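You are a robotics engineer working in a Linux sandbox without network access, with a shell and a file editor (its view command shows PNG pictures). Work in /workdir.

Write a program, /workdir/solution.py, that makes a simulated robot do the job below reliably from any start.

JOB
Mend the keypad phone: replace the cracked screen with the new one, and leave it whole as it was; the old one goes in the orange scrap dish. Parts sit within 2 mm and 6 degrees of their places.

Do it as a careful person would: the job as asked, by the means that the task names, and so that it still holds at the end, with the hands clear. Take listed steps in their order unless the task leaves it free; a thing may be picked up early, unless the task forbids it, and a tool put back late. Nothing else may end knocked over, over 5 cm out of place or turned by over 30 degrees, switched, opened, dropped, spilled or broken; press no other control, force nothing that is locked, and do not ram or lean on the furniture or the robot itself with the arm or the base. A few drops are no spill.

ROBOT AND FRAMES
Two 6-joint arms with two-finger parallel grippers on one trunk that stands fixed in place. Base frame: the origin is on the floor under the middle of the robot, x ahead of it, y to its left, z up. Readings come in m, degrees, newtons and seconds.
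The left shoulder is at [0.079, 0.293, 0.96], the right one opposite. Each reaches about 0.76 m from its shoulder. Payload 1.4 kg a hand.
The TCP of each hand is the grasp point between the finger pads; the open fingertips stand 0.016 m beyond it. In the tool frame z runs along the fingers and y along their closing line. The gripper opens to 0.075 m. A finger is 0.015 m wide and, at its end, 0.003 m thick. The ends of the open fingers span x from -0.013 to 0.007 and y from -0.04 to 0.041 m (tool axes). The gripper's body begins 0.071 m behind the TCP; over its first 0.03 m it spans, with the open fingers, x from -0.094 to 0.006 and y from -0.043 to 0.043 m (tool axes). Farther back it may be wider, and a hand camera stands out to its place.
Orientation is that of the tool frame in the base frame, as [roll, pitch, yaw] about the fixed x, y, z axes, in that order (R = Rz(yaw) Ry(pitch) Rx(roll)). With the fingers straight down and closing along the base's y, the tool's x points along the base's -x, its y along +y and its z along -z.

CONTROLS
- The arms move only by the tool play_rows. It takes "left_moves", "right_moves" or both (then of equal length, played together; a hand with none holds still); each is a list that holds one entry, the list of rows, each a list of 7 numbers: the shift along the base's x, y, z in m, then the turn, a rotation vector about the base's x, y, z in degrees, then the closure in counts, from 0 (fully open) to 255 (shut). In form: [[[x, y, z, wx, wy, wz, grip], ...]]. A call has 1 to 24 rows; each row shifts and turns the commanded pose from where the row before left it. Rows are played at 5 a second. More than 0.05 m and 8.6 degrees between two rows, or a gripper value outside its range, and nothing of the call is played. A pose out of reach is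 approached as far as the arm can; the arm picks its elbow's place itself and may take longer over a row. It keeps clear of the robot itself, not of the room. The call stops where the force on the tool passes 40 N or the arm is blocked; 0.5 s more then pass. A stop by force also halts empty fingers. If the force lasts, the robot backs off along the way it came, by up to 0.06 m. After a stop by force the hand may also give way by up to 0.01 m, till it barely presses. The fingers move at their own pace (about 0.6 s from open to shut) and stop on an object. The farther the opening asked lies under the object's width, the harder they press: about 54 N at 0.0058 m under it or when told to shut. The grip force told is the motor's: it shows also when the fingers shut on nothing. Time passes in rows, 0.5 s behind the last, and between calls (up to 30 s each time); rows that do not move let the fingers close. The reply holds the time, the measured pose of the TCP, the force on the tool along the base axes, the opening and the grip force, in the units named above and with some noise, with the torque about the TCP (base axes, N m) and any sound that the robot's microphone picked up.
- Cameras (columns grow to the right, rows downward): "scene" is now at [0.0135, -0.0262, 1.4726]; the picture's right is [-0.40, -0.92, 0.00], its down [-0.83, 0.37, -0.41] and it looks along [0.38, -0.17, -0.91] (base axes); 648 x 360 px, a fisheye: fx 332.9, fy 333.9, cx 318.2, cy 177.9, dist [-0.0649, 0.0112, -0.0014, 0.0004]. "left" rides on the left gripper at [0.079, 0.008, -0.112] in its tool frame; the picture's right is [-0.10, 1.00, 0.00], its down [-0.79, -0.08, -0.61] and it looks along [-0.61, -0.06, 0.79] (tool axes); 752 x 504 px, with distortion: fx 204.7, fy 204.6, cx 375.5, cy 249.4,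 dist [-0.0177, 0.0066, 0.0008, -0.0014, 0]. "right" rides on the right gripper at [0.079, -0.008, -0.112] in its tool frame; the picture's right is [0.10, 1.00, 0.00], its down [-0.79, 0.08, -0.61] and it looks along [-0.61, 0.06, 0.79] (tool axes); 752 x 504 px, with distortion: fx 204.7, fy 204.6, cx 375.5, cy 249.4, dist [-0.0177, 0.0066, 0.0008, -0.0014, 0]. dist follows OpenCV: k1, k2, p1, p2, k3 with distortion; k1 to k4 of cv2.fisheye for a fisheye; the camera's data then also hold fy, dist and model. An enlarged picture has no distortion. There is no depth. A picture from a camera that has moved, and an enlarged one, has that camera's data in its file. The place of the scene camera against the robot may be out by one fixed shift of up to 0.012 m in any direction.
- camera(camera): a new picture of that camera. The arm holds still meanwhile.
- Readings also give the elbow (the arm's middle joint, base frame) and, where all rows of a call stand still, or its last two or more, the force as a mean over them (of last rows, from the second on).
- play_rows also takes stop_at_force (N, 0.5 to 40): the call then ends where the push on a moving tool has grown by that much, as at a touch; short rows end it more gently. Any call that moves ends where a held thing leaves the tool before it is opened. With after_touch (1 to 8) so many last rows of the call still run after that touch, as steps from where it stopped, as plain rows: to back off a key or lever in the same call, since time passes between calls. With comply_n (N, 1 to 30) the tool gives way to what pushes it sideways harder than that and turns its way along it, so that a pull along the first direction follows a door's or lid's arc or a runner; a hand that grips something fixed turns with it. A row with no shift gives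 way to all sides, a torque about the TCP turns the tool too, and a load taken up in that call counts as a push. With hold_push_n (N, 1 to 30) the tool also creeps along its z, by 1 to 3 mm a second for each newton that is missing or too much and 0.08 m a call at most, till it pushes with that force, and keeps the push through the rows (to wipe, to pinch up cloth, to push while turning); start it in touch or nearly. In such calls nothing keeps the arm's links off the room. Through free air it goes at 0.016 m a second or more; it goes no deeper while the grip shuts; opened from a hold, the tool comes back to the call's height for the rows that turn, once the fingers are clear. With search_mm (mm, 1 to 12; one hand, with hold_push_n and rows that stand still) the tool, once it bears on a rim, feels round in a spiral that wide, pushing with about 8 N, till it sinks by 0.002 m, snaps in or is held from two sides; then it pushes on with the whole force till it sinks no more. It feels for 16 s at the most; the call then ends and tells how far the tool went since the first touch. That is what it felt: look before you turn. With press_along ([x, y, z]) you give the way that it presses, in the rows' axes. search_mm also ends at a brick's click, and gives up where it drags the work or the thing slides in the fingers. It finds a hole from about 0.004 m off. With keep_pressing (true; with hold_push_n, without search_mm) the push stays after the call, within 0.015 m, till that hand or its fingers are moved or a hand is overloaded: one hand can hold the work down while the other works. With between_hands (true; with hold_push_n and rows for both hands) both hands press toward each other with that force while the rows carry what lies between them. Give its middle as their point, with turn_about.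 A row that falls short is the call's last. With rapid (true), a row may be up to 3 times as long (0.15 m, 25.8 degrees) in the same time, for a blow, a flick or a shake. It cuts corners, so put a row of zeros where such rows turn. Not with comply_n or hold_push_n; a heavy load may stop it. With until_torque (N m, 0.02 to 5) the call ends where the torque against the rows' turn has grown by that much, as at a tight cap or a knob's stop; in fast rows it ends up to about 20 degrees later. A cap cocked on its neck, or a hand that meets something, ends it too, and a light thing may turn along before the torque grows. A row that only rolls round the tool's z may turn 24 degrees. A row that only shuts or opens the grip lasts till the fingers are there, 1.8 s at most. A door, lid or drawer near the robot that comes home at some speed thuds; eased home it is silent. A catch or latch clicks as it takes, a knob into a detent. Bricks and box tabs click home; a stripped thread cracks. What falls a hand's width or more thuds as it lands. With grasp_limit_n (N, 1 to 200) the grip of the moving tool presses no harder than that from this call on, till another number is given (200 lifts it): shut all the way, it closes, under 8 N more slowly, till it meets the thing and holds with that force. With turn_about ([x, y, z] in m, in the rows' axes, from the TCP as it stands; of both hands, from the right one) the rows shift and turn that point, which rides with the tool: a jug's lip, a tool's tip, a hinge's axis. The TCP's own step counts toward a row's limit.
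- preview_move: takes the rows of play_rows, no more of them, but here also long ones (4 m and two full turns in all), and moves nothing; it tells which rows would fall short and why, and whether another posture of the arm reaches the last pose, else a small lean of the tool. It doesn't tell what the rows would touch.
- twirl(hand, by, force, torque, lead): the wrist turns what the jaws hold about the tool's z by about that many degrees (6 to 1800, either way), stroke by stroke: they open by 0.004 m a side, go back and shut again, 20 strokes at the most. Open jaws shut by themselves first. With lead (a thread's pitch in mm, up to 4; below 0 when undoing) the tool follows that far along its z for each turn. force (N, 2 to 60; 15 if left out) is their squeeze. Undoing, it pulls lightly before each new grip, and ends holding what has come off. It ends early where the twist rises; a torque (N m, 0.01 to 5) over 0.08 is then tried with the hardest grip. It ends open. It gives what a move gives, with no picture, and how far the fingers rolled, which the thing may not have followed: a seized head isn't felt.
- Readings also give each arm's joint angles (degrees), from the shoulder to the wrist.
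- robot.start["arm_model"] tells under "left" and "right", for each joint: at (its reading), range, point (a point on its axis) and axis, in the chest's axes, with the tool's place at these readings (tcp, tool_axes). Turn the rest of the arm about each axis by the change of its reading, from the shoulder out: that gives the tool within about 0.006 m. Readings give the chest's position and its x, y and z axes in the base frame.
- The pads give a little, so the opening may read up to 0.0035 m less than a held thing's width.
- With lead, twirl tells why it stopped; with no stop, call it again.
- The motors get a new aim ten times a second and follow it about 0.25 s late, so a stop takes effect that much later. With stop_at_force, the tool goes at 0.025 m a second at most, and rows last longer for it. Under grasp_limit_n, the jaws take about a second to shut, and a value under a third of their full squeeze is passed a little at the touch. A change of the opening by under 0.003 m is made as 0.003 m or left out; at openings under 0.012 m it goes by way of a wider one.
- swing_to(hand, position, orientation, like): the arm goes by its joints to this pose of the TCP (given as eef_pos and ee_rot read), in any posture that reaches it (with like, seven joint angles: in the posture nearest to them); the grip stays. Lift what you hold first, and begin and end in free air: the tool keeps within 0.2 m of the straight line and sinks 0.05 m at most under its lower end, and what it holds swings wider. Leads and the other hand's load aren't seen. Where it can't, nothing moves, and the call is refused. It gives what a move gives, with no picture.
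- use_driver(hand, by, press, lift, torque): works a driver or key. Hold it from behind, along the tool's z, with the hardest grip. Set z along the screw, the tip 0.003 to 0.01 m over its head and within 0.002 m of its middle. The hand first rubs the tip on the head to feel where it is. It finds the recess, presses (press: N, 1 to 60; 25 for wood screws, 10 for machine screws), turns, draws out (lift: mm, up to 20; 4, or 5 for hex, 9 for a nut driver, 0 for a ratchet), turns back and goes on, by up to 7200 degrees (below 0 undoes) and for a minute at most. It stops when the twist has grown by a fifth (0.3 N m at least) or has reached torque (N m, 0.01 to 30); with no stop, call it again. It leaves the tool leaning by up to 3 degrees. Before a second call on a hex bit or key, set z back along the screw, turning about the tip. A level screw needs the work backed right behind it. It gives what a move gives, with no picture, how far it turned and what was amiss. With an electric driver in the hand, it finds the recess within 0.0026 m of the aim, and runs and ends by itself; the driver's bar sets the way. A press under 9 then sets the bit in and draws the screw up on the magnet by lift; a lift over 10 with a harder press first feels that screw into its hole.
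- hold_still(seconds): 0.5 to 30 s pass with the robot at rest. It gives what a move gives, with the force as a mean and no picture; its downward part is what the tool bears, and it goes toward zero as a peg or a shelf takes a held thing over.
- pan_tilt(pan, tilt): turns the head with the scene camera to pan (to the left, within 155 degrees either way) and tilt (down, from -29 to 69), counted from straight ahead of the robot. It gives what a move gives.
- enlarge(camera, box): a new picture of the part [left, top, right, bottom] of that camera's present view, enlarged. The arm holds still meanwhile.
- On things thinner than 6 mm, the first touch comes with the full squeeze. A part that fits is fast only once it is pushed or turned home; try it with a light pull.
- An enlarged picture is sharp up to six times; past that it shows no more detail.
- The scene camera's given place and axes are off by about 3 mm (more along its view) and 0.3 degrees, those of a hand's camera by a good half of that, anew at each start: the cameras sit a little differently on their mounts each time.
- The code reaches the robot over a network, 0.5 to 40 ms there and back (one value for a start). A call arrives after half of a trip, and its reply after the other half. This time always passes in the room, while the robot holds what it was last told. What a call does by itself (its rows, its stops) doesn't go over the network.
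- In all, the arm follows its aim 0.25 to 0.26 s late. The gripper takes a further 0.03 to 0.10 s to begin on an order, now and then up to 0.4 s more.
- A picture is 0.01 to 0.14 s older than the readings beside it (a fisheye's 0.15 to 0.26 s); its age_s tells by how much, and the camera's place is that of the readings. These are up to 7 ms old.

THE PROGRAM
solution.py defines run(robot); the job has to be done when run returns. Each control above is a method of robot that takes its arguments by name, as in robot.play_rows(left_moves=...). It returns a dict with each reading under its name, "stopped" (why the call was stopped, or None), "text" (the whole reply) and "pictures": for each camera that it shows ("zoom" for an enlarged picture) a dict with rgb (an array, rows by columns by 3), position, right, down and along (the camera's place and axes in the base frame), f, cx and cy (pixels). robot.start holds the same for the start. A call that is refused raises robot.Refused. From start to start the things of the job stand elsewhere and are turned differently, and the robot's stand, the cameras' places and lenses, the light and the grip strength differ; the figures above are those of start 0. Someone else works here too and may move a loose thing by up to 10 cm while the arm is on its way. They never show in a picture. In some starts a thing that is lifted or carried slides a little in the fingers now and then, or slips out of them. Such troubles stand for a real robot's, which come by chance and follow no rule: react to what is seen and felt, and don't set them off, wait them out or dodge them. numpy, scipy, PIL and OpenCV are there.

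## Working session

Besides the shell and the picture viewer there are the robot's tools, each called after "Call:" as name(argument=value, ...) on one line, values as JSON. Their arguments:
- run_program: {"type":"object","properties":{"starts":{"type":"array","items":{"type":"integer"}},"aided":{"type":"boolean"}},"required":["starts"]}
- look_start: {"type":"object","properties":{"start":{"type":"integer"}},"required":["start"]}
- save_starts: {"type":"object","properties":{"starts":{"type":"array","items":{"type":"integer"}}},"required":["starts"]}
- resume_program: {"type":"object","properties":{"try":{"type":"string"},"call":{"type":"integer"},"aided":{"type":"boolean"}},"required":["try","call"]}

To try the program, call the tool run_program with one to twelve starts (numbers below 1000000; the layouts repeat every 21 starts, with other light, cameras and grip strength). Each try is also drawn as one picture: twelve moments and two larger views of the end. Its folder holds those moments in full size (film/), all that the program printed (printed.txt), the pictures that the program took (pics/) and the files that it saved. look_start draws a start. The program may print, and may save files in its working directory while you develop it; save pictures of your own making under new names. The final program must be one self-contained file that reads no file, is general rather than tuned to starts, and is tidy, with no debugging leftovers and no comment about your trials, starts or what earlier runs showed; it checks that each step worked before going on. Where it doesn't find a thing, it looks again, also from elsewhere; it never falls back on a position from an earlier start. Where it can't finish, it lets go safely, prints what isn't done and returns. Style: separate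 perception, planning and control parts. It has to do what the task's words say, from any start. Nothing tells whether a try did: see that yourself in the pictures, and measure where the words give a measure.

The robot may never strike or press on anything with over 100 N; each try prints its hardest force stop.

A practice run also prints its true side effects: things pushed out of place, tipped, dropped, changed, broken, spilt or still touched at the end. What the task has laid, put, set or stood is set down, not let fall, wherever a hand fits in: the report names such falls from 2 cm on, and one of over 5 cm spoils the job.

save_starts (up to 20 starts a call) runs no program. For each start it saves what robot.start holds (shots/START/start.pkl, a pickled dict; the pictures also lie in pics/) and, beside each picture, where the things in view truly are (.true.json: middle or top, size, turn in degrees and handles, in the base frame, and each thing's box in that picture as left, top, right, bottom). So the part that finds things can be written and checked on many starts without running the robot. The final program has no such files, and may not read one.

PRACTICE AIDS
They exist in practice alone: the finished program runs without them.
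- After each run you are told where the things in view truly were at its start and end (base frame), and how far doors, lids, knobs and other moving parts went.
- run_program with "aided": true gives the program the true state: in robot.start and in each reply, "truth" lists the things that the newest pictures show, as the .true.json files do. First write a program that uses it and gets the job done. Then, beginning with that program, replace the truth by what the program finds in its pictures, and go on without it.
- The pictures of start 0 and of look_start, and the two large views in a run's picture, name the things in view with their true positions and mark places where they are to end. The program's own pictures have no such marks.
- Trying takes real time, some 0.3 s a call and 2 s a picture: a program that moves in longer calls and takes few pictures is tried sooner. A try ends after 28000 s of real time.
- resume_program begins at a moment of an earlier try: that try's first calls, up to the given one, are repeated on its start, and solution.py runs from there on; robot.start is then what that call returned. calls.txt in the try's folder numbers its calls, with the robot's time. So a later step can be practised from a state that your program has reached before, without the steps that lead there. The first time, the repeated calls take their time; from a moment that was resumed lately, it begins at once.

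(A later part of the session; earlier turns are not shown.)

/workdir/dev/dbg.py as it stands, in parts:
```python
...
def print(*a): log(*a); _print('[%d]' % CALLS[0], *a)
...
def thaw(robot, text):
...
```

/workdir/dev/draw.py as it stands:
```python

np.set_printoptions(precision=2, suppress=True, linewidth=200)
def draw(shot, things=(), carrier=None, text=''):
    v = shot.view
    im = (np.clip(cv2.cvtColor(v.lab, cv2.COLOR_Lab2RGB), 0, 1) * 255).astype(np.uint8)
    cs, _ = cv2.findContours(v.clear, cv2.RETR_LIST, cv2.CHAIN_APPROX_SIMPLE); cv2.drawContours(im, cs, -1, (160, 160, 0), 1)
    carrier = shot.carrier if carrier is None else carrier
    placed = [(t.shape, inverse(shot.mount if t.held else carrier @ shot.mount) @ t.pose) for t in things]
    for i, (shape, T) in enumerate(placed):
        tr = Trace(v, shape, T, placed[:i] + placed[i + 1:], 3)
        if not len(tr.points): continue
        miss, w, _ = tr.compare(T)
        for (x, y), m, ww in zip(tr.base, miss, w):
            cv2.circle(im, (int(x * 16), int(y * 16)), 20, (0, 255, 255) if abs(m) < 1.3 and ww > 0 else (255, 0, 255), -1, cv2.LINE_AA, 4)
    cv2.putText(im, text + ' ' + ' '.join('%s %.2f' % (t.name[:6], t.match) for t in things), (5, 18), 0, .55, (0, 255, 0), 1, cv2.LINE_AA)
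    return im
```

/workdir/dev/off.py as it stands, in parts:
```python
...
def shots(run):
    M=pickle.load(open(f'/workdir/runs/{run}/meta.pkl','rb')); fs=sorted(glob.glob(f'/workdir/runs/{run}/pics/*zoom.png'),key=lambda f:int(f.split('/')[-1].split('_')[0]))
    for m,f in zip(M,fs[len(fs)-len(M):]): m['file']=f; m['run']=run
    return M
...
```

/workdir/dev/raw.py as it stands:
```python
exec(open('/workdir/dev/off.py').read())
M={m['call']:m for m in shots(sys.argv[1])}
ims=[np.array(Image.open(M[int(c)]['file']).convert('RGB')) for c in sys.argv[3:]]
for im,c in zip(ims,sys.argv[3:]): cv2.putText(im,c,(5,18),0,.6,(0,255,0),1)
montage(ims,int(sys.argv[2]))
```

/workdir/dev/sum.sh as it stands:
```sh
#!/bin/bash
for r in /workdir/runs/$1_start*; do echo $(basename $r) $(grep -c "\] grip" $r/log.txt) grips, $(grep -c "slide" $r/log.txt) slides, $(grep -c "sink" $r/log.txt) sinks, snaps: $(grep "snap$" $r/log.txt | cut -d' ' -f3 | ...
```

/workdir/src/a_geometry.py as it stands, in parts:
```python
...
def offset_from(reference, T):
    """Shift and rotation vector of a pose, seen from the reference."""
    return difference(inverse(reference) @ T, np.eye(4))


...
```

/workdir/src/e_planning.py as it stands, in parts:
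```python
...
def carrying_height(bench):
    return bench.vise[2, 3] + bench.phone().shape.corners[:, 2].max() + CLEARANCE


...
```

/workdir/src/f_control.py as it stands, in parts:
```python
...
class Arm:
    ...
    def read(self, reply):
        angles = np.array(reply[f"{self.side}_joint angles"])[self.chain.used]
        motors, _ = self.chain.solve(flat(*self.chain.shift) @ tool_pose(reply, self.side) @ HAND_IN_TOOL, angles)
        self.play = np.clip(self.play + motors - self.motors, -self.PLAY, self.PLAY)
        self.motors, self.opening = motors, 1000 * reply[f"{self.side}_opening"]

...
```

```bash
cd /workdir; dev/sum.sh 055; dev/sum.sh 056; grep -v "seen\|sink" runs/055_start51/log.txt | cut -c1-130 | head -90; ls runs/055_start51/ | grep ^v | tr '\n' ' '
```

```text
055_start45 7 grips, 1 slides, 2 sinks, snaps: 14 20 presses 2 [199] cpu 15.15
055_start46 8 grips, 3 slides, 2 sinks, snaps: 14 17 presses 2 [220] cpu 16.81
055_start47 9 grips, 2 slides, 2 sinks, snaps: 14 17 presses 2 [237] cpu 22.29
055_start48 7 grips, 2 slides, 2 sinks, snaps: 14 14 presses 2 [191] cpu 17.86
055_start49 7 grips, 2 slides, 2 sinks, snaps: 14 17 presses 2 [208] cpu 39.66
055_start50 7 grips, 1 slides, 2 sinks, snaps: 17 17 presses 2 [207] cpu 16.58
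055_start51 8 grips, 1 slides, 8 sinks, snaps: 14 17 presses 2 [383] cpu 39.46
055_start52 8 grips, 1 slides, 2 sinks, snaps: 14 17 presses 2 [256] cpu 24.03
055_start53 8 grips, 1 slides, 2 sinks, snaps: 10 17 presses 2 [226] cpu 24.41
055_start54 10 grips, 2 slides, 2 sinks, snaps: 17 17 presses 2 [248] cpu 18.57
055_start55 9 grips, 2 slides, 2 sinks, snaps: 14 17 presses 2 [215] cpu 19.3
055_start56 6 grips, 2 slides, 2 sinks, snaps: 14 17 presses 2 [195] cpu 28.27
056_start57 8 grips, 1 slides, 2 sinks, snaps: 14 17 presses 2 [227] cpu 25.44
056_start58 8 grips, 1 slides, 6 sinks, snaps: 14 17 presses 2 [253] cpu 21.08
056_start59 9 grips, 1 slides, 2 sinks, snaps: 14 14 presses 2 [253] cpu 22.04
056_start60 8 grips, 1 slides, 3 sinks, snaps: 14 17 presses 2 [253] cpu 20.71
056_start61 7 grips, 1 slides, 2 sinks, snaps: 17 17 presses 2 [233] cpu 26.91
056_start62 8 grips, 1 slides, 2 sinks, snaps: 14 20 presses 2 [226] cpu 18.82
056_start63 7 grips, 2 slides, 2 sinks, snaps: 14 17 presses 2 [199] cpu 17.7
056_start64 6 grips, 1 slides, 2 sinks, snaps: 14 14 presses 2 [186] cpu 13.94
056_start65 7 grips, 1 slides, 1 sinks, snaps: 14 presses 1 [184] cpu 19.2
056_start66 7 grips, 1 slides, 2 sinks, snaps: 14 20 presses 2 [225] cpu 14.34
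056_start67 6 grips, 2 slides, 2 sinks, snaps: 14 17 presses 2 [199] cpu 16.9
056_start68 9 grips, 1 slides, 3 sinks, snaps: 17 17 presses 2 [226] cpu 21.97
[0] == find the things 0.0
[6] == check the hand's camera None
[17] == take off the cover None
[28] grip cover 46.8 3.45 4.12 0.97
[35] touch cover [ 1.51 -1.13  1.05 -0.35 -0.38  0.11]
[39] == take off the frame None
[51] grip frame 42.6 1.11 1.74 0.96
[61] touch frame [ 0.36 -0.35 -0.06  0.15  0.01 -0.11]
[65] == put the cracked screen in the dish None
[78] grip cracked screen 33.0 1.83 2.57 0.78
[85] touch cracked screen [-1.44  0.27 -2.4   0.13  0.19 -0.03]
[96] Trouble: the cracked screen is not where it was expected.
[100] == put the cracked screen in the dish None
[110] grip cracked screen 33.0 -0.0 0.49 0.77
[120] touch cracked screen [ 0.46  0.2   0.41 -0.13  0.02  0.03]
[124] == put in the new screen None
[137] grip new screen 33.0 2.29 3.23 0.77
[152] slide 2
[158] seated new screen 0.84 [-0.79 -0.16  0.33 -0.13 -0.27 -0.07]
[158] == press the frame back on None
[169] grip frame 42.6 2.04 2.26 0.89
[189] press 0.7 [-1.49 -2.01  1.29  0.17 -0.04 -0.22] 
[190] press 4 [-1.97 -1.56  0.82  0.42 -0.14 -0.25] 
[191] press 10 [-2.52 -1.29 -0.92  0.6  -0.34 -0.25] 
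[192] press 14 [-2.96 -1.04 -2.27  0.59 -0.39 -0.34] snap
[197] seated frame 0.88 [-0.05 -0.04  0.25  0.   -0.2  -0.06]
[197] == press the cover back on None
[209] grip cover 46.8 3.49 4.51 0.94
[305] touch cover [  6.28 -32.79   5.43  -7.65  -0.39  -2.06]
[309] Trouble: the cover did not go into its place.
[310] == press the cover back on 504.1
[334] Trouble: the cover is not where it was expected.
[338] == press the cover back on None
[348] grip cover 46.8 3.97 3.7 0.95
[372] press 0.7 [ 0.23 -0.36  1.18  0.04  0.08  0.02] 
[373] press 4 [-0.22 -0.04  0.1  -0.07 -0.12  0.02] 
[374] press 10 [-0.45  0.66 -1.    0.19 -0.02 -0.04] 
[375] press 14 [-0.52  0.92 -2.28  0.29 -0.12 -0.01] 
[376] press 17 [-1.5   0.92 -3.15  0.29 -0.07 -0.05] snap
[381] seated cover 0.97 [-0.3   0.03  0.72  0.08 -0.4   0.07]
[383] The phone is mended.
[383] cpu 39.46
v005.jpg v006.jpg v008.jpg v011.jpg v013.jpg v015.jpg v017.jpg v021.jpg v023.jpg v028.jpg v030.jpg v033.jpg v039.jpg v043.jpg v045.jpg v051.jpg v053.jpg v055.jpg v058.jpg v065.jpg v069.jpg v071.jpg v078.jpg v080.jpg v083.jpg v089.jpg v093.jpg v096.jpg v100.jpg v104.jpg v106.jpg v110.jpg v112.jpg v115.jpg v117.jpg v124.jpg v128.jpg v131.jpg v133.jpg v137.jpg v139.jpg v142.jpg v144.jpg v148.jpg v153.jpg v157.jpg v158.jpg v162.jpg v164.jpg v169.jpg v171.jpg v174.jpg v176.jpg v181.jpg v186.jpg v188.jpg v196.jpg v197.jpg v202.jpg v204.jpg v209.jpg v211.jpg v214.jpg v216.jpg v221.jpg v226.jpg v231.jpg v237.jpg v239.jpg v243.jpg v248.jpg v253.jpg v258.jpg v264.jpg v266.jpg v270.jpg v275.jpg v280.jpg v285.jpg v291.jpg v293.jpg v299.jpg v309.jpg v315.jpg v319.jpg v323.jpg v325.jpg v334.jpg v338.jpg v342.jpg v344.jpg v348.jpg v350.jpg v353.jpg v355.jpg v360.jpg v363.jpg v366.jpg v371.jpg v380.jpg v381.jpg 
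```

```bash
cd /workdir; sed -n '/\[209\]/,/\[309\]/p' runs/055_start51/log.txt | cut -c1-120; python3 dev/raw.py 055_start51 4 197 214 239 270 293 299 309 315 325 334 338 381
```

```text
[209] grip cover 46.8 3.49 4.51 0.94
[216]   seen [ -1.9  -37.61   9.62  -7.21  -0.5   -1.43] [ -4.01   3.5  -27.52] 0.96
[221]   seen [23.18 24.25  1.69  4.09  4.81 -0.14] [-18.96   8.17 -32.81] 0.47
[226]   seen [-0.15  8.37 -2.54  1.06 -0.71  0.41] [-19.32   8.05 -32.06] 0.47
[231]   seen [ 0.09  8.03 -2.12  0.9  -0.91  0.58] [-19.67   8.04 -31.36] 0.45
[236] sink
[237]   seen [-17.27   6.41  10.24   1.65   4.08   3.09] [ -3.31   2.87 -35.33] 0.96
[238] sink
[239]   seen [-15.19   8.81   8.33   2.84   1.96   0.13] [ -3.41   2.78 -33.14] 0.96
[243]   seen [-15.23   8.98  -1.56   2.28   2.14  -0.02] [ -3.43   2.78 -32.21] 0.97
[248]   seen [-10.3    8.86  -2.67   1.35   0.65   0.15] [ -3.31   2.63 -30.79] 0.96
[253]   seen [-9.09  8.87 -2.58  1.47  0.95  0.09] [ -3.5    2.71 -29.65] 0.96
[258]   seen [-9.    8.79 -2.57  1.66  0.9   0.13] [ -3.65   2.83 -28.29] 0.97
[263] sink
[264]   seen [-8.95  8.76  6.92  0.9   0.4   0.09] [ -3.79   2.93 -26.05] 0.97
[265] sink
[266]   seen [-8.92  8.76  7.03  1.12  0.61  0.12] [ -3.88   3.04 -24.5 ] 0.97
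[270]   seen [-8.94  8.62 -2.02  1.58  1.66  0.22] [ -3.92   3.07 -24.01] 0.98
[275]   seen [-8.98  8.71 -2.62  1.66  1.05  0.16] [ -3.91   3.05 -23.67] 0.97
[280]   seen [-8.95  8.63 -2.32  1.59  1.36  0.25] [ -4.     3.14 -22.68] 0.97
[285]   seen [-9.01  8.69 -2.59  1.67  1.03  0.12] [ -3.99   3.14 -21.76] 0.98
[290] sink
[291]   seen [-9.06  8.67  7.01  0.91  0.51  0.15] [ -3.97   3.08 -20.37] 0.98
[292] sink
[293]   seen [-9.12  8.65  7.26  1.24  0.76  0.18] [ -3.95   3.08 -18.98] 0.97
[305] touch cover [  6.28 -32.79   5.43  -7.65  -0.39  -2.06]
[309] Trouble: the cover did not go into its place.
```

View /tmp/m.png

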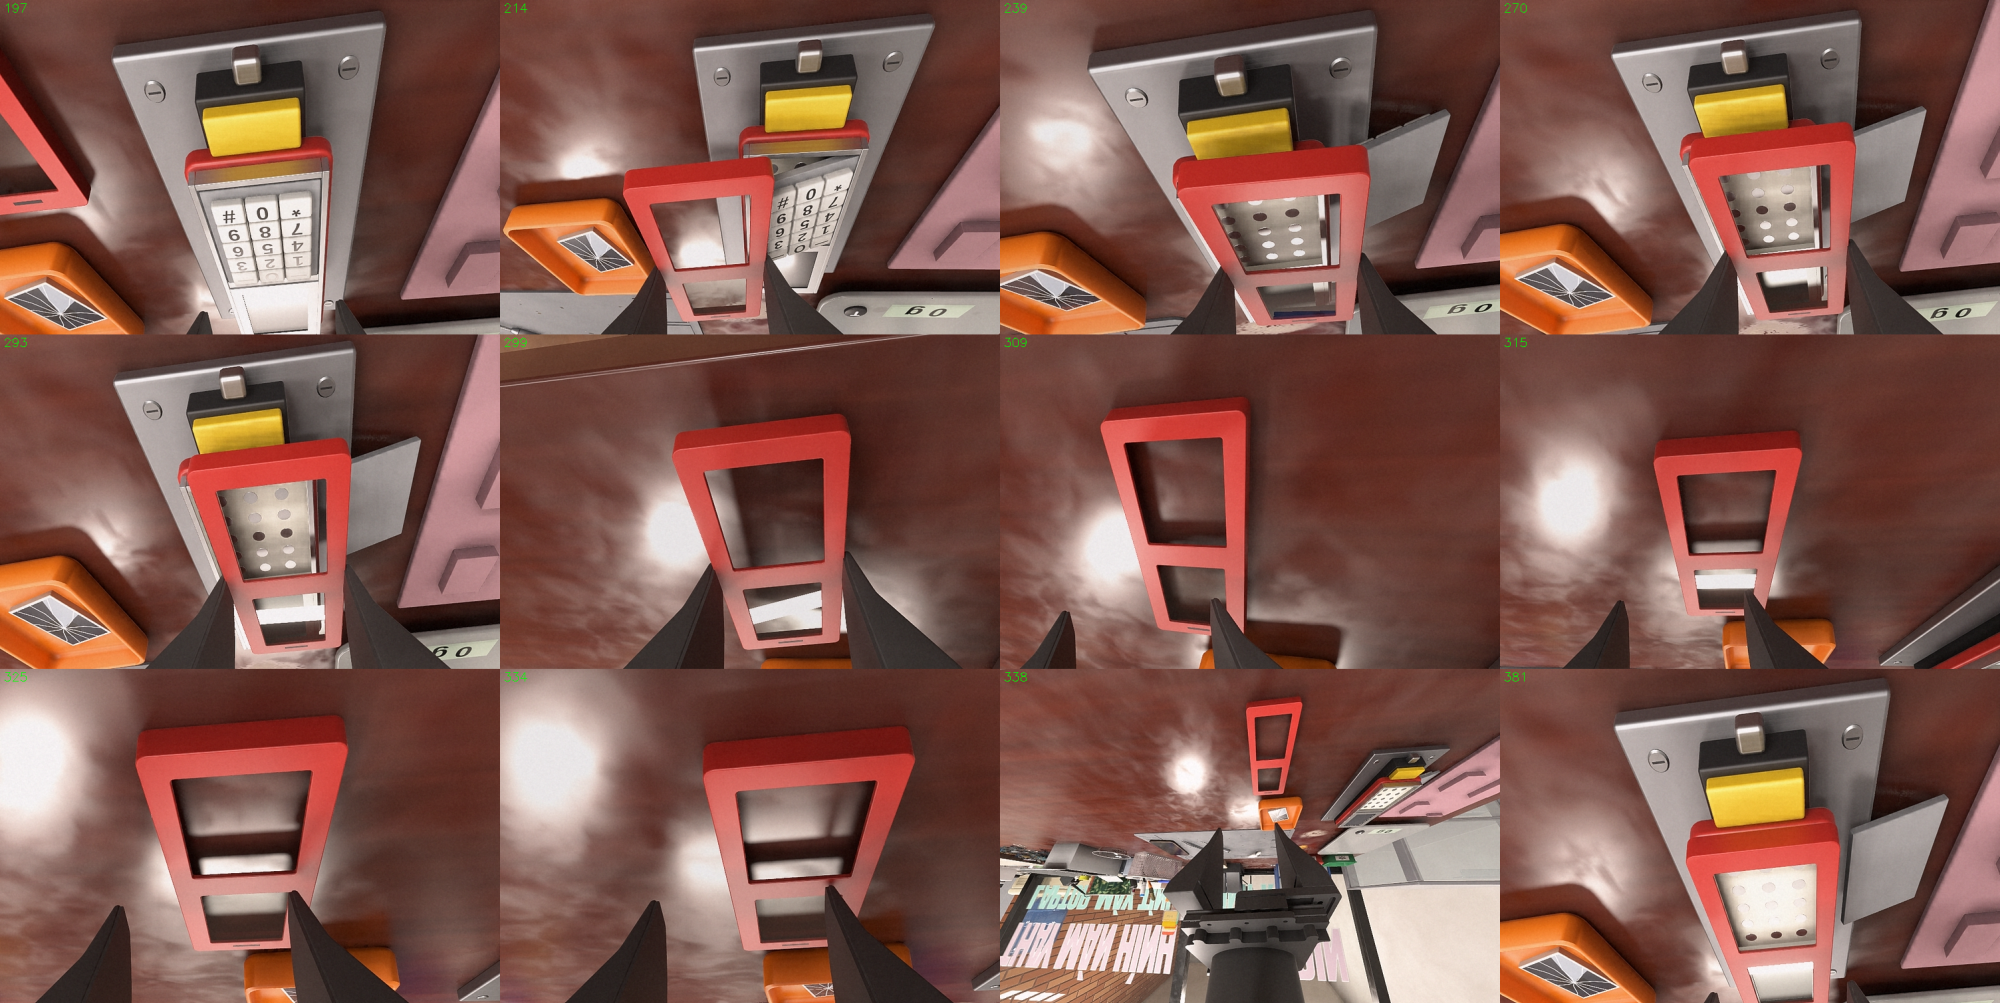

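```bash
cd /workdir; sed -n 197,217p runs/055_start51/calls.txt; cat > /tmp/t.py <<'EOF'
exec(open('/workdir/dev/off.py').read())
import os; os.chdir('/tmp')
exec(open('/workdir/dev/dbg.py').read()); print=_print
job=thaw(None,open('/workdir/runs/055_start51/state197.txt').read())
b=job.bench; print('vise',b.vise[:3,3], carrying_height(b), b.seated); print(job.left.arm.friction.lead.T, job.left.arm.offset, job.left.arm.chain.shift)
for m in shots('055_start51'):
    if 186<=m['call']<=221:
        print(m['call'],'hand',offset_from(b.vise,m['carrier']),{k:(offset_from(b.vise,m['carrier']@m['mount']@T).round(1),round(mt,2)) for k,(T,mt,h) in m['fits'].items()})
job=thaw(None,open('/workdir/runs/055_start51/state310.txt').read())
print(job.left.arm.friction.lead.T, job.left.arm.offset, job.left.arm.chain.shift)
EOF
python3 /tmp/t.py
```

```text
197 309.2 s enlarge
198 310.2 s play_rows
199 312.1 s play_rows
200 315.1 s play_rows
201 316.8 s play_rows
202 316.8 s enlarge
203 318.7 s play_rows
204 318.8 s enlarge
205 320.5 s play_rows
206 322.3 s play_rows
207 323.2 s play_rows
208 324.4 s play_rows
209 324.4 s enlarge
210 326.2 s play_rows
211 326.2 s enlarge
212 328.0 s play_rows
213 330.9 s play_rows
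214 330.9 s enlarge
215 334.5 s play_rows
216 334.5 s enlarge
217 337.8 s play_rows
vise [506.91  55.79 750.2 ] 798.946455494593 ['new screen', 'frame']
[[ 0.05 -0.2  -0.03 -0.14  0.03  0.09]
 [ 0.28  0.45  0.14  0.19  0.29  0.15]] [ 0.33 -1.1   1.48 -1.23  1.22 -0.02] [-8.33  5.25 -3.18]
186 hand [ -9.05   0.18  38.85  -0.26 -27.27   0.15] {'frame': (array([ 0.1,  0.2, 36.7,  0.2,  0.2,  0.1]), 0.94), 'phone': (array([ 0., -0.,  0., -0.,  0., -0.]), 0.96)}
188 hand [ -8.98  -0.34  34.    -0.16 -26.99   0.06] {'frame': (array([ 0.1, -0.3, 31.9,  0.3,  0.5,  0. ]), 0.97), 'phone': (array([ 0., -0.,  0., -0., -0., -0.]), 0.96)}
196 hand [ -9.36  -1.79  55.38  -0.06 -28.48  -0.08] {'frame': (array([-0.2, -0.8, 31.4, -0.1, -0.1, -0.1]), 0.91)}
197 hand [ -9.21  -1.06  54.59   0.04 -28.52  -0.04] {'phone': (array([ 0.,  0., -0.,  0., -0.,  0.]), 0.94), 'frame': (array([-0. , -0. , 30.5,  0. , -0.2, -0.1]), 0.88)}
202 hand [-84.08 -98.27  35.55  -0.72 -28.39   0.56] {'cover': (array([-81.2, -95.7,   1.2,  -0.3,  -0.2,   0.2]), 0.97)}
204 hand [-84.3  -96.49  14.91  -0.35 -28.49   0.28] {'cover': (array([-81.2, -95.4,   1.3,  -0.2,  -0.2,   0.3]), 0.96)}
209 hand [-85.43 -95.87   5.81  -0.32 -27.73   0.54] {'cover': (array([-81.3, -95.8,   2.3,  -0.2,  -0.3,   0.3]), 0.94)}
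211 hand [-84.84 -96.56  19.43  -0.37 -27.76   0.62] {'cover': (array([-80.7, -96.5,  16. ,  -0.3,  -0.3,   0.4]), 0.97)}
214 hand [-13.43 -37.08  55.13  -6.59 -26.31  -0.27] {'cover': (array([ -9.5, -37.6,  51.6,  -6.1,   1.1,  -1.9]), 0.96), 'phone': (array([ 0.,  0., -0.,  0.,  0., -0.]), 0.96)}
216 hand [ -5.93 -37.1   53.35  -7.56 -27.98   0.45] {'cover': (array([ -1.9, -37.6,  49.9,  -7.2,  -0.5,  -1.4]), 0.96), 'phone': (array([-0.,  0., -0.,  0.,  0.,  0.]), 0.95)}
221 hand [  4.96  22.14  51.59   3.73 -28.05   0.38] {'cover': (array([23.2, 24.3, 42. ,  4.1,  4.8, -0.1]), 0.47), 'phone': (array([-0.,  0.,  0., -0.,  0., -0.]), 0.88)}
[[ 0.22 -0.09  0.12 -4.62 -4.92  0.11]
 [ 0.43  0.49  0.17  0.32  0.39  0.22]] [-0.07 -1.27  1.63 -1.17  1.84 -0.08] [-9.09  5.98 -3.08]
```

```bash
cd /workdir; grep -v "seen\|sink" runs/055_start54/log.txt | cut -c1-130 | sed -n 8,18p; cat > /tmp/t.py <<'EOF'
exec(open('/workdir/dev/off.py').read())
import os; os.chdir('/tmp')
exec(open('/workdir/dev/dbg.py').read()); print=_print
for run,lo,hi in (('055_start54',76,100),('054_start43',100,113),('053_start40',99,120)):
    job=thaw(None,open(sorted(glob.glob(f'/workdir/runs/{run}/state*.txt'))[2]).read())
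    b=job.bench; print(run,'vise',b.vise[:3,3], 'dish', offset_from(b.vise,b.things['dish'].pose))
    for m in shots(run):
        if lo<=m['call']<=hi:
            print(m['call'],'hand',offset_from(b.vise,m['carrier']).round(1),{k:(offset_from(b.vise,m['carrier']@m['mount']@T).round(1),round(mt,2)) for k,(T,mt,h) in m['fits'].items()})
    print(''.join(open(f'/workdir/runs/{run}/calls.txt').readlines()[lo+2:lo+10]))
EOF
python3 /tmp/t.py
```

```text
[66] touch frame [-2.3  -0.18 -1.15 -0.19  0.7   0.16]
[70] == put the cracked screen in the dish None
[80] grip cracked screen 33.1 1.15 0.94 0.97
[83] Trouble: stopped in row 7 (left hand): the held thing left the tool; the commanded pose is now the measured one.
[87] == put the cracked screen in the dish None
[101] grip cracked screen 33.1 2.36 2.99 0.97
[111] touch cracked screen [-0.23  0.75 -0.37  0.25 -0.08  0.16]
[115] == put in the new screen None
[129] grip new screen 33.1 0.23 0.8 0.96
[136] grip new screen 33.1 0.31 0.09 0.95
[144] grip new screen 33.1 0.84 0.9 0.96
055_start54 vise [416.71 105.25 754.1 ] dish [ -74.77 -128.97    0.66   -0.05   -0.01   -0.72]
76 hand [22.9 -0.4 37.9  0.  -4.3  0.2] {'phone': (array([-0., -0.,  0.,  0.,  0., -0.]), 0.89), 'cracked screen': (array([26.9,  0. , 31.1, -0. , -0. ,  0. ]), 0.98)}
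80 hand [22.6 -0.1 32.1  0.2 -3.9  0.1] {'cracked screen': (array([26.8, -0.1, 30.9, -0. , -0. ,  0.2]), 0.97)}
82 hand [22.6 -0.2 44.7  0.3 -3.8  0.2] {'cracked screen': (array([26.9, -0.2, 43.4, -0.1,  0.1,  0.3]), 0.93)}
87 hand [-35.4 -68.6  99.3   0.7  -3.6  -8.4] {'cracked screen': (array([-23.1, -55.1,   6.4,   0.5,   0.1, -10.5]), 0.67)}
91 hand [-26.4 -54.4  36.1   0.2  -4.  -10.6] {'cracked screen': (array([-23.6, -54.9,   5. ,  13.3,   0.6,  -8.5]), 0.86)}
95 hand [-27.5 -54.4  34.   12.8  -7.   -9.4] {'cracked screen': (array([-24.1, -54.9,   5.9,  13.9,   0.8,  -8.5]), 0.97)}
97 hand [-29.1 -55.5  11.9  13.5  -7.   -9.4] {'cracked screen': (array([-25. , -55. ,   6. ,  14. ,   0.7,  -8.5]), 0.95)}
79 125.7 s play_rows
80 125.8 s enlarge
81 127.6 s play_rows
82 127.6 s enlarge
83 130.7 s play_rows
84 131.7 s play_rows
85 132.6 s play_rows
86 135.2 s play_rows

054_start43 vise [413.84  98.48 759.45] dish [-38.73 -96.95   1.14  -0.06  -0.21   1.9 ]
100 hand [ 28.2 126.1  20.5   1.2  -7.9  13.5] {'new screen': (array([ 31.7, 125.8,  12.1,   0.2,  -0. ,  13.6]), 0.98)}
104 hand [ 29.1 125.   14.2   1.1  -7.8  13.3] {'new screen': (array([ 31.8, 125.7,  12.3,   0.6,  -0.1,  13.4]), 0.97)}
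106 hand [ 30.5 124.5  25.7   1.   -7.6  13.3] {'new screen': (array([ 33.2, 125.2,  23.9,   0.6,  -0.1,  13.4]), 0.96)}
112 hand [23.9 11.7 98.1  0.  -7.   1.1] {'new screen': (array([-38.4, -95.7,   4.6,   0.8,   0.5, -73.2]), 0.85)}
103 158.2 s play_rows
104 158.2 s enlarge
105 159.7 s play_rows
106 159.8 s enlarge
107 161.5 s play_rows
108 164.9 s play_rows
109 165.8 s play_rows
110 166.9 s play_rows

053_start40 vise [412.6  -48.96 758.28] dish [  20.16 -183.2     0.37    0.06    0.     18.63]
101 hand [ 30.7 -79.    1.4  -1.3  -3.7 -45.3] {'cracked screen': (array([ 33.7, -80.2,   0.2,   0.1,   0. , -45.2]), 0.97)}
103 hand [ 31.7 -78.7  12.3  -1.3  -3.7 -45.3] {'cracked screen': (array([ 34.7, -79.8,  11.2,   0.1,   0. , -45.2]), 0.97)}
109 hand [  19.9 -182.1   99.2    0.5   -4.4    2.2] {'cracked screen': (array([  22.6, -174.1,    2.6,    0. ,   -0.4,   -1.4]), 0.87)}
112 hand [  19.5 -175.9   34.6    0.    -4.7   -1.3] {'cracked screen': (array([  22.5, -173.3,    3.8,   -0.7,    0.2,   -1.5]), 0.87)}
114 hand [  21.  -174.2   13.7   -0.6   -4.2   -1.6] {'cracked screen': (array([  22.5, -172.4,    3.5,   -0.6,    0.1,   -1.5]), 0.86)}
120 hand [  20.6 -172.     4.8   -0.7   -4.1   -1.7] {'cracked screen': (array([  22. , -170.8,    3.5,   -0.7,    0.3,   -1.4]), 0.86)}
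102 170.0 s play_rows
103 170.1 s enlarge
104 171.9 s play_rows
105 176.1 s play_rows
106 177.0 s play_rows
107 178.2 s play_rows
108 180.7 s play_rows
109 180.8 s enlarge
```

```bash
cd /workdir; ls; wc -l src/*.py; cat dev/build.sh; cat src/a_geometry.py src/b_shapes.py
```

```text
__pycache__
dev
pics
runs
shots
solution.py
src
start0
   87 src/a_geometry.py
  131 src/b_shapes.py
  205 src/c_perception.py
  292 src/d_bench.py
   83 src/e_planning.py
  238 src/f_control.py
  250 src/g_skills.py
  143 src/h_job.py
 1429 total
#!/bin/bash
# usage: build.sh [extra files...]
cd /workdir; cat src/*.py "$@" > solution.py
"""Replace the cracked screen of a keypad phone that is clamped in a vise.

The cover and the screen frame (with the keypad in it) come off, the cracked screen goes into the
orange dish, the new one into the pocket, and frame and cover are pressed back on. Every step is
steered and checked by fitting edge models of the parts to the camera's pictures.

Lengths are in mm, angles in degrees and forces in N. A pose is a 4 x 4 matrix.
"""
import itertools
from dataclasses import dataclass, replace

import cv2
import numpy as np
from scipy.spatial.transform import Rotation

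# ======================================================================================
# Geometry
# ======================================================================================


def pose(rotation=np.eye(3), position=(0, 0, 0)):
    result = np.eye(4)
    result[:3, :3], result[:3, 3] = rotation, position
    return result


def rotation_by(vector):
    return cv2.Rodrigues(np.radians(np.asarray(vector, float)))[0]


def twist(motion):
    """The pose made of a shift and a rotation vector."""
    return pose(rotation_by(motion[3:]), motion[:3])


def flat(x=0.0, y=0.0, z=0.0, yaw=0.0):
    return twist((x, y, z, 0, 0, yaw))


def inverse(T):
    return pose(T[:3, :3].T, -T[:3, :3].T @ T[:3, 3])


def apply(T, points):
    return np.asarray(points) @ T[:3, :3].T + T[:3, 3]


def difference(goal, now):
    """The shift and the rotation vector, in the common frame, that lead from one pose to another."""
    turn = Rotation.from_matrix(goal[:3, :3] @ now[:3, :3].T).as_rotvec(degrees=True)
    return np.r_[goal[:3, 3] - now[:3, 3], turn]


def moved(T, motion):
    """The pose after a shift and a turn about its own origin, both in the common frame."""
    return pose(rotation_by(motion[3:]) @ T[:3, :3], T[:3, 3] + motion[:3])


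def raised(T, height):
    return flat(z=height) @ T


def offset_from(reference, T):
    """Shift and rotation vector of a pose, seen from the reference."""
    return difference(inverse(reference) @ T, np.eye(4))


def yaw_of(T):
    return np.degrees(np.arctan2(T[1, 0], T[0, 0]))


def slant_of(T):
    return np.degrees(np.arccos(np.clip(T[2, 2], -1, 1)))


def levelled(T):
    return flat(*T[:3, 3], yaw_of(T))


def unit(vectors):
    return vectors / np.maximum(np.linalg.norm(vectors, axis=-1, keepdims=True), 1e-9)


def within(motion, tolerance):
    return bool(np.all(np.abs(motion) <= tolerance))


# ======================================================================================
# Shapes of the things: the origin is the middle of the underside, x points to the screen's end
# ======================================================================================

# The way the Lab colour changes from the outside of an edge to its inside.
ANY = np.zeros(3)
LIGHT, RED, YELLOW, LIME, GREEN, GOLD, ORANGE = unit(np.array(
    [(1, 0, 0), (0, 1, 0.3), (0.3, 0, 1), (0.6, -0.7, 0.4), (0.5, -1, 0.4), (0.5, 0.7, 0.7), (0.4, 0.4, 1)]))
GREY = np.array([0.5, -2, -0.8])    # a faint change, so it counts double


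class Shape:
    """Straight edges and the boxes that hide what is behind them.

    An edge has a start, an end, its inward direction, a colour hint and a facing: it shows only
    where its wall faces the camera (1), only where it does not (-1), or in either case (0).
    """

    def __init__(self, edges, solids=()):
        self.edges = np.array(edges, float)
        self.start, self.end, self.inward, self.hint = np.split(self.edges[:, :12], 4, axis=1)
        self.facing = self.edges[:, 12]
        self.solids = np.array(solids, float).reshape(-1, 3, 2)
        self.radius = np.abs(np.r_[self.start, self.end][:, :2]).max()
        self.corners = np.array([point for box in self.solids for point in itertools.product(*box)])

    def joined(self, other, shift):
        """This shape with another one set on it."""
        edges = other.edges + np.r_[shift, shift, np.zeros(7)]
        return Shape(np.r_[self.edges, edges], np.r_[self.solids, other.solids + np.reshape(shift, (3, 1))])


def outline(near, far, half_width, z, hint, trim=1.0, sides="nflr", y=0.0, facing=0):
    """The edges of a level rectangle: near, far, left and right."""
    left, right = y + half_width, y - half_width
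    edges = {"n": [near, right + trim, z, near, left - trim, z, 1, 0, 0],
             "f": [far, right + trim, z, far, left - trim, z, -1, 0, 0],
             "l": [near + trim, left, z, far - trim, left, z, 0, -1, 0],
             "r": [near + trim, right, z, far - trim, right, z, 0, 1, 0]}
    return [np.r_[edges[side], hint, facing] for side in sides]


def discs(xs, ys, z, radius, hint):
    edges = []
    for x, y, angle in itertools.product(xs, ys, np.radians(range(0, 360, 45))):
        out = np.array([np.cos(angle), np.sin(angle), 0])
        middle, along = (x, y, z) + radius * out, np.cross((0, 0, 0.3), out)
        edges.append(np.r_[middle - along, middle + along, -out, hint, 0])
    return edges


def block(half_length, half_width, bottom, top):
    return -half_length, half_length, -half_width, half_width, bottom, top


def finger_shape(opening):
    """The outlines of both fingers in the hand's frame."""
    lines = [((1, 0.08, 0), (7, 0.08, 0), (0, 0, 1)),
             ((13.82, 0.08, 2.7), (30.32, 0.08, 24.7), (-1, 0, 0)),
             ((-0.59, 3.47, 3.7), (-0.59, 6.29, 19.7), (0, -1, 0)),
             ((-0.94, 7.46, 27.7), (-0.94, 14.51, 44.7), (0, -1, 0)),
             ((-0.51, 0.3, 0.7), (-0.51, 1.5, 0.7), (1, 0, 1))]
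    gap = np.array([0, opening / 2, 0])
    return Shape([np.r_[(start + gap) * side, (end + gap) * side, inward * side, -LIGHT, 0]
                  for start, end, inward in lines for side in np.array([(1, 1, 1), (1, -1, 1)])])


def hand_hulls(opening):
    """Convex pieces that cover the fingers and the gripper's body, in the hand's frame."""
    sections = [(-1, 13, 4.5), (22, 30, 8), (50, 53, 18.5), (85, 65, 45)]
    fingers = [[(x, side * (opening / 2 + y), z) for z, front, thick in pair
                for x in (-2, front) for y in (-1, thick)]
               for side in (1, -1) for pair in zip(sections, sections[1:])]
    return fingers + [list(itertools.product((-3, 100), (-46, 46), (84, 100)))]


VISE = Shape(outline(-75.4, 0, 39.7, 7, LIGHT, 2, "n") + outline(0, 75.5, 39.7, 7, ANY, 2, "f")
             + outline(-75.5, 75.5, 39.83, 6.7, GREY, 2, "lr", 0.09) + discs((-65.85, 65.85), (-30, 30), 8.35, 3.2, ANY)
             + [edge for y in (-30, 30) for edge in outline(-66.2, -65.6, 2.7, 8.95, -LIGHT, 1, "nf", y)]
             + [edge for y in (-10.5, 10.5) for edge in outline(-69.8, 0, 5.5, 8.8, -LIGHT, 1, "n", y)]
             + outline(-70, -56, 15.75, 22, -LIGHT, 1, "lr")
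             + outline(-68, 0, 13.9, 22.75, YELLOW, 1, "n") + outline(-68, -56, 13.95, 27.5, YELLOW, 1, "lr")
             + outline(-68, -56.45, 13.9, 28, LIME, 1, "f") + outline(56, 68.1, 13.9, 27.75, YELLOW, 1, "flr")
             + outline(-55.9, 0, 23.8, 23.15, RED, 4, "n"),
             [block(75.7, 39.6, 0, 7.2), block(70, 16, 0, 22), block(68, 13.8, 22, 27.6),
              block(55.6, 23.4, 22.4, 30.3), (-76, -70, -4, 4, 11, 19)])
BOARD = Shape(outline(-51.5, 2.56, 19.1, 31.1, -RED, 1, "nlr") + outline(-51.5, 2.56, 19.1, 31.4, GREEN, 1, "f")
              + discs(-44.05 + 9 * np.arange(5), (-10.95, 0, 10.95), 31.1, 2.56, GOLD)
              + outline(2.6, 51.7, 19.6, 30.7, -RED, 1, "flr") + outline(4.6, 49.4, 17.45, 31.1, GREEN, 1, "flr"),
              [(2.5, 4.6, -19.6, 19.6, 31.1, 33)])
SCREEN = Shape(outline(-22, 22, 16.9, 3.95, LIGHT, 1, "nfflr") + outline(-22, 22, 16.9, 0.1, LIGHT, facing=1)
               + outline(-20.5, 0, 15.4, 4.2, -LIGHT, 1, "nlr") + outline(0, 20.5, 15.4, 4.2, ANY, 1, "lr"),
               [block(22, 17, 0, 4)])
FRAME = Shape(outline(-54.1, 53.9, 21.7, 6.2, ANY) + outline(-54.1, 53.9, 21.8, 0.2, ANY)
              + outline(7, 46.9, 14.95, 6.2, -LIGHT) + outline(-51.7, -2.4, 19.75, 6.2, -LIGHT, 1, "lr"),
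              [block(53.9, 21.8, 0, 6.2)])
KEYPAD = Shape(outline(-21, 21, 16, 6.75, LIGHT, 2, "lr"), [block(21, 16, 2, 6.75)])
COVER = Shape(outline(-56.25, 56, 23.9, 8.27, ANY, 4) + outline(50.45, 52.1, 5.9, 8.27, -RED, 0.3, "nf")
              + outline(6.25, 47.4, 15.43, 8.27, -RED, 1, "nlr") + outline(6.25, 47.4, 15.43, 8.27, -LIGHT, 1, "f")
              + outline(-48.8, -4.9, 16.7, 8.27, -RED, 1, "nlr"),
              [block(56, 23.8, 0, 8.3)])
MAT = Shape(outline(-95, 95, 65, 3, LIGHT, 3), [block(95, 65, 0, 3)])
DISH = Shape(outline(-45, 45, 37.5, 19.7, ORANGE, 7, facing=-1) + outline(-43.2, 43.2, 35.7, 0.5, ORANGE, 7, facing=1),
             [block(43.5, 36, 0, 20)])


@dataclass(frozen=True)
class Part:
    """A part of the phone: where it sits, and how it is gripped and put back."""
    shape: Shape
    seat: np.ndarray    # its place in the vise's frame
    width: float
    heel: float         # where along it the fingertips' heels go
    bite: tuple         # the least and the most that they may stay above its underside
    squeeze: float
    entry: float        # the height over its seat from which it may touch the phone
    snaps: bool         # whether it has to be pressed home
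    draw: tuple = (0, 0)    # the force that holds it against its guides meanwhile


PARTS = {
    "cracked screen": Part(SCREEN, flat(27, 0, 31.1), 34, -3, (0.3, 3.0), 20, 2, False),
    "new screen": Part(SCREEN, flat(27, 0, 31.1), 34, -3, (1.2, 2.9), 20, 2, False),
    "frame": Part(FRAME.joined(KEYPAD, (-27, 0, 2.7)), flat(0, 0, 30.3), 43.6, -9, (0.7, 3.7), 35, 5, True, (-3.5, -1)),
    "cover": Part(COVER, flat(0, 0, 30.3), 47.6, -4, (1.2, 5.0), 35, 7, True),
}
SCREEN_CORNER = flat(-22, -17)      # near, right and below
FRAME_REST, SCREEN_REST = flat(30, 31, 13), flat(58, -34, 14)     # the mat's blocks
DISH_FLOOR = flat(z=4)
```

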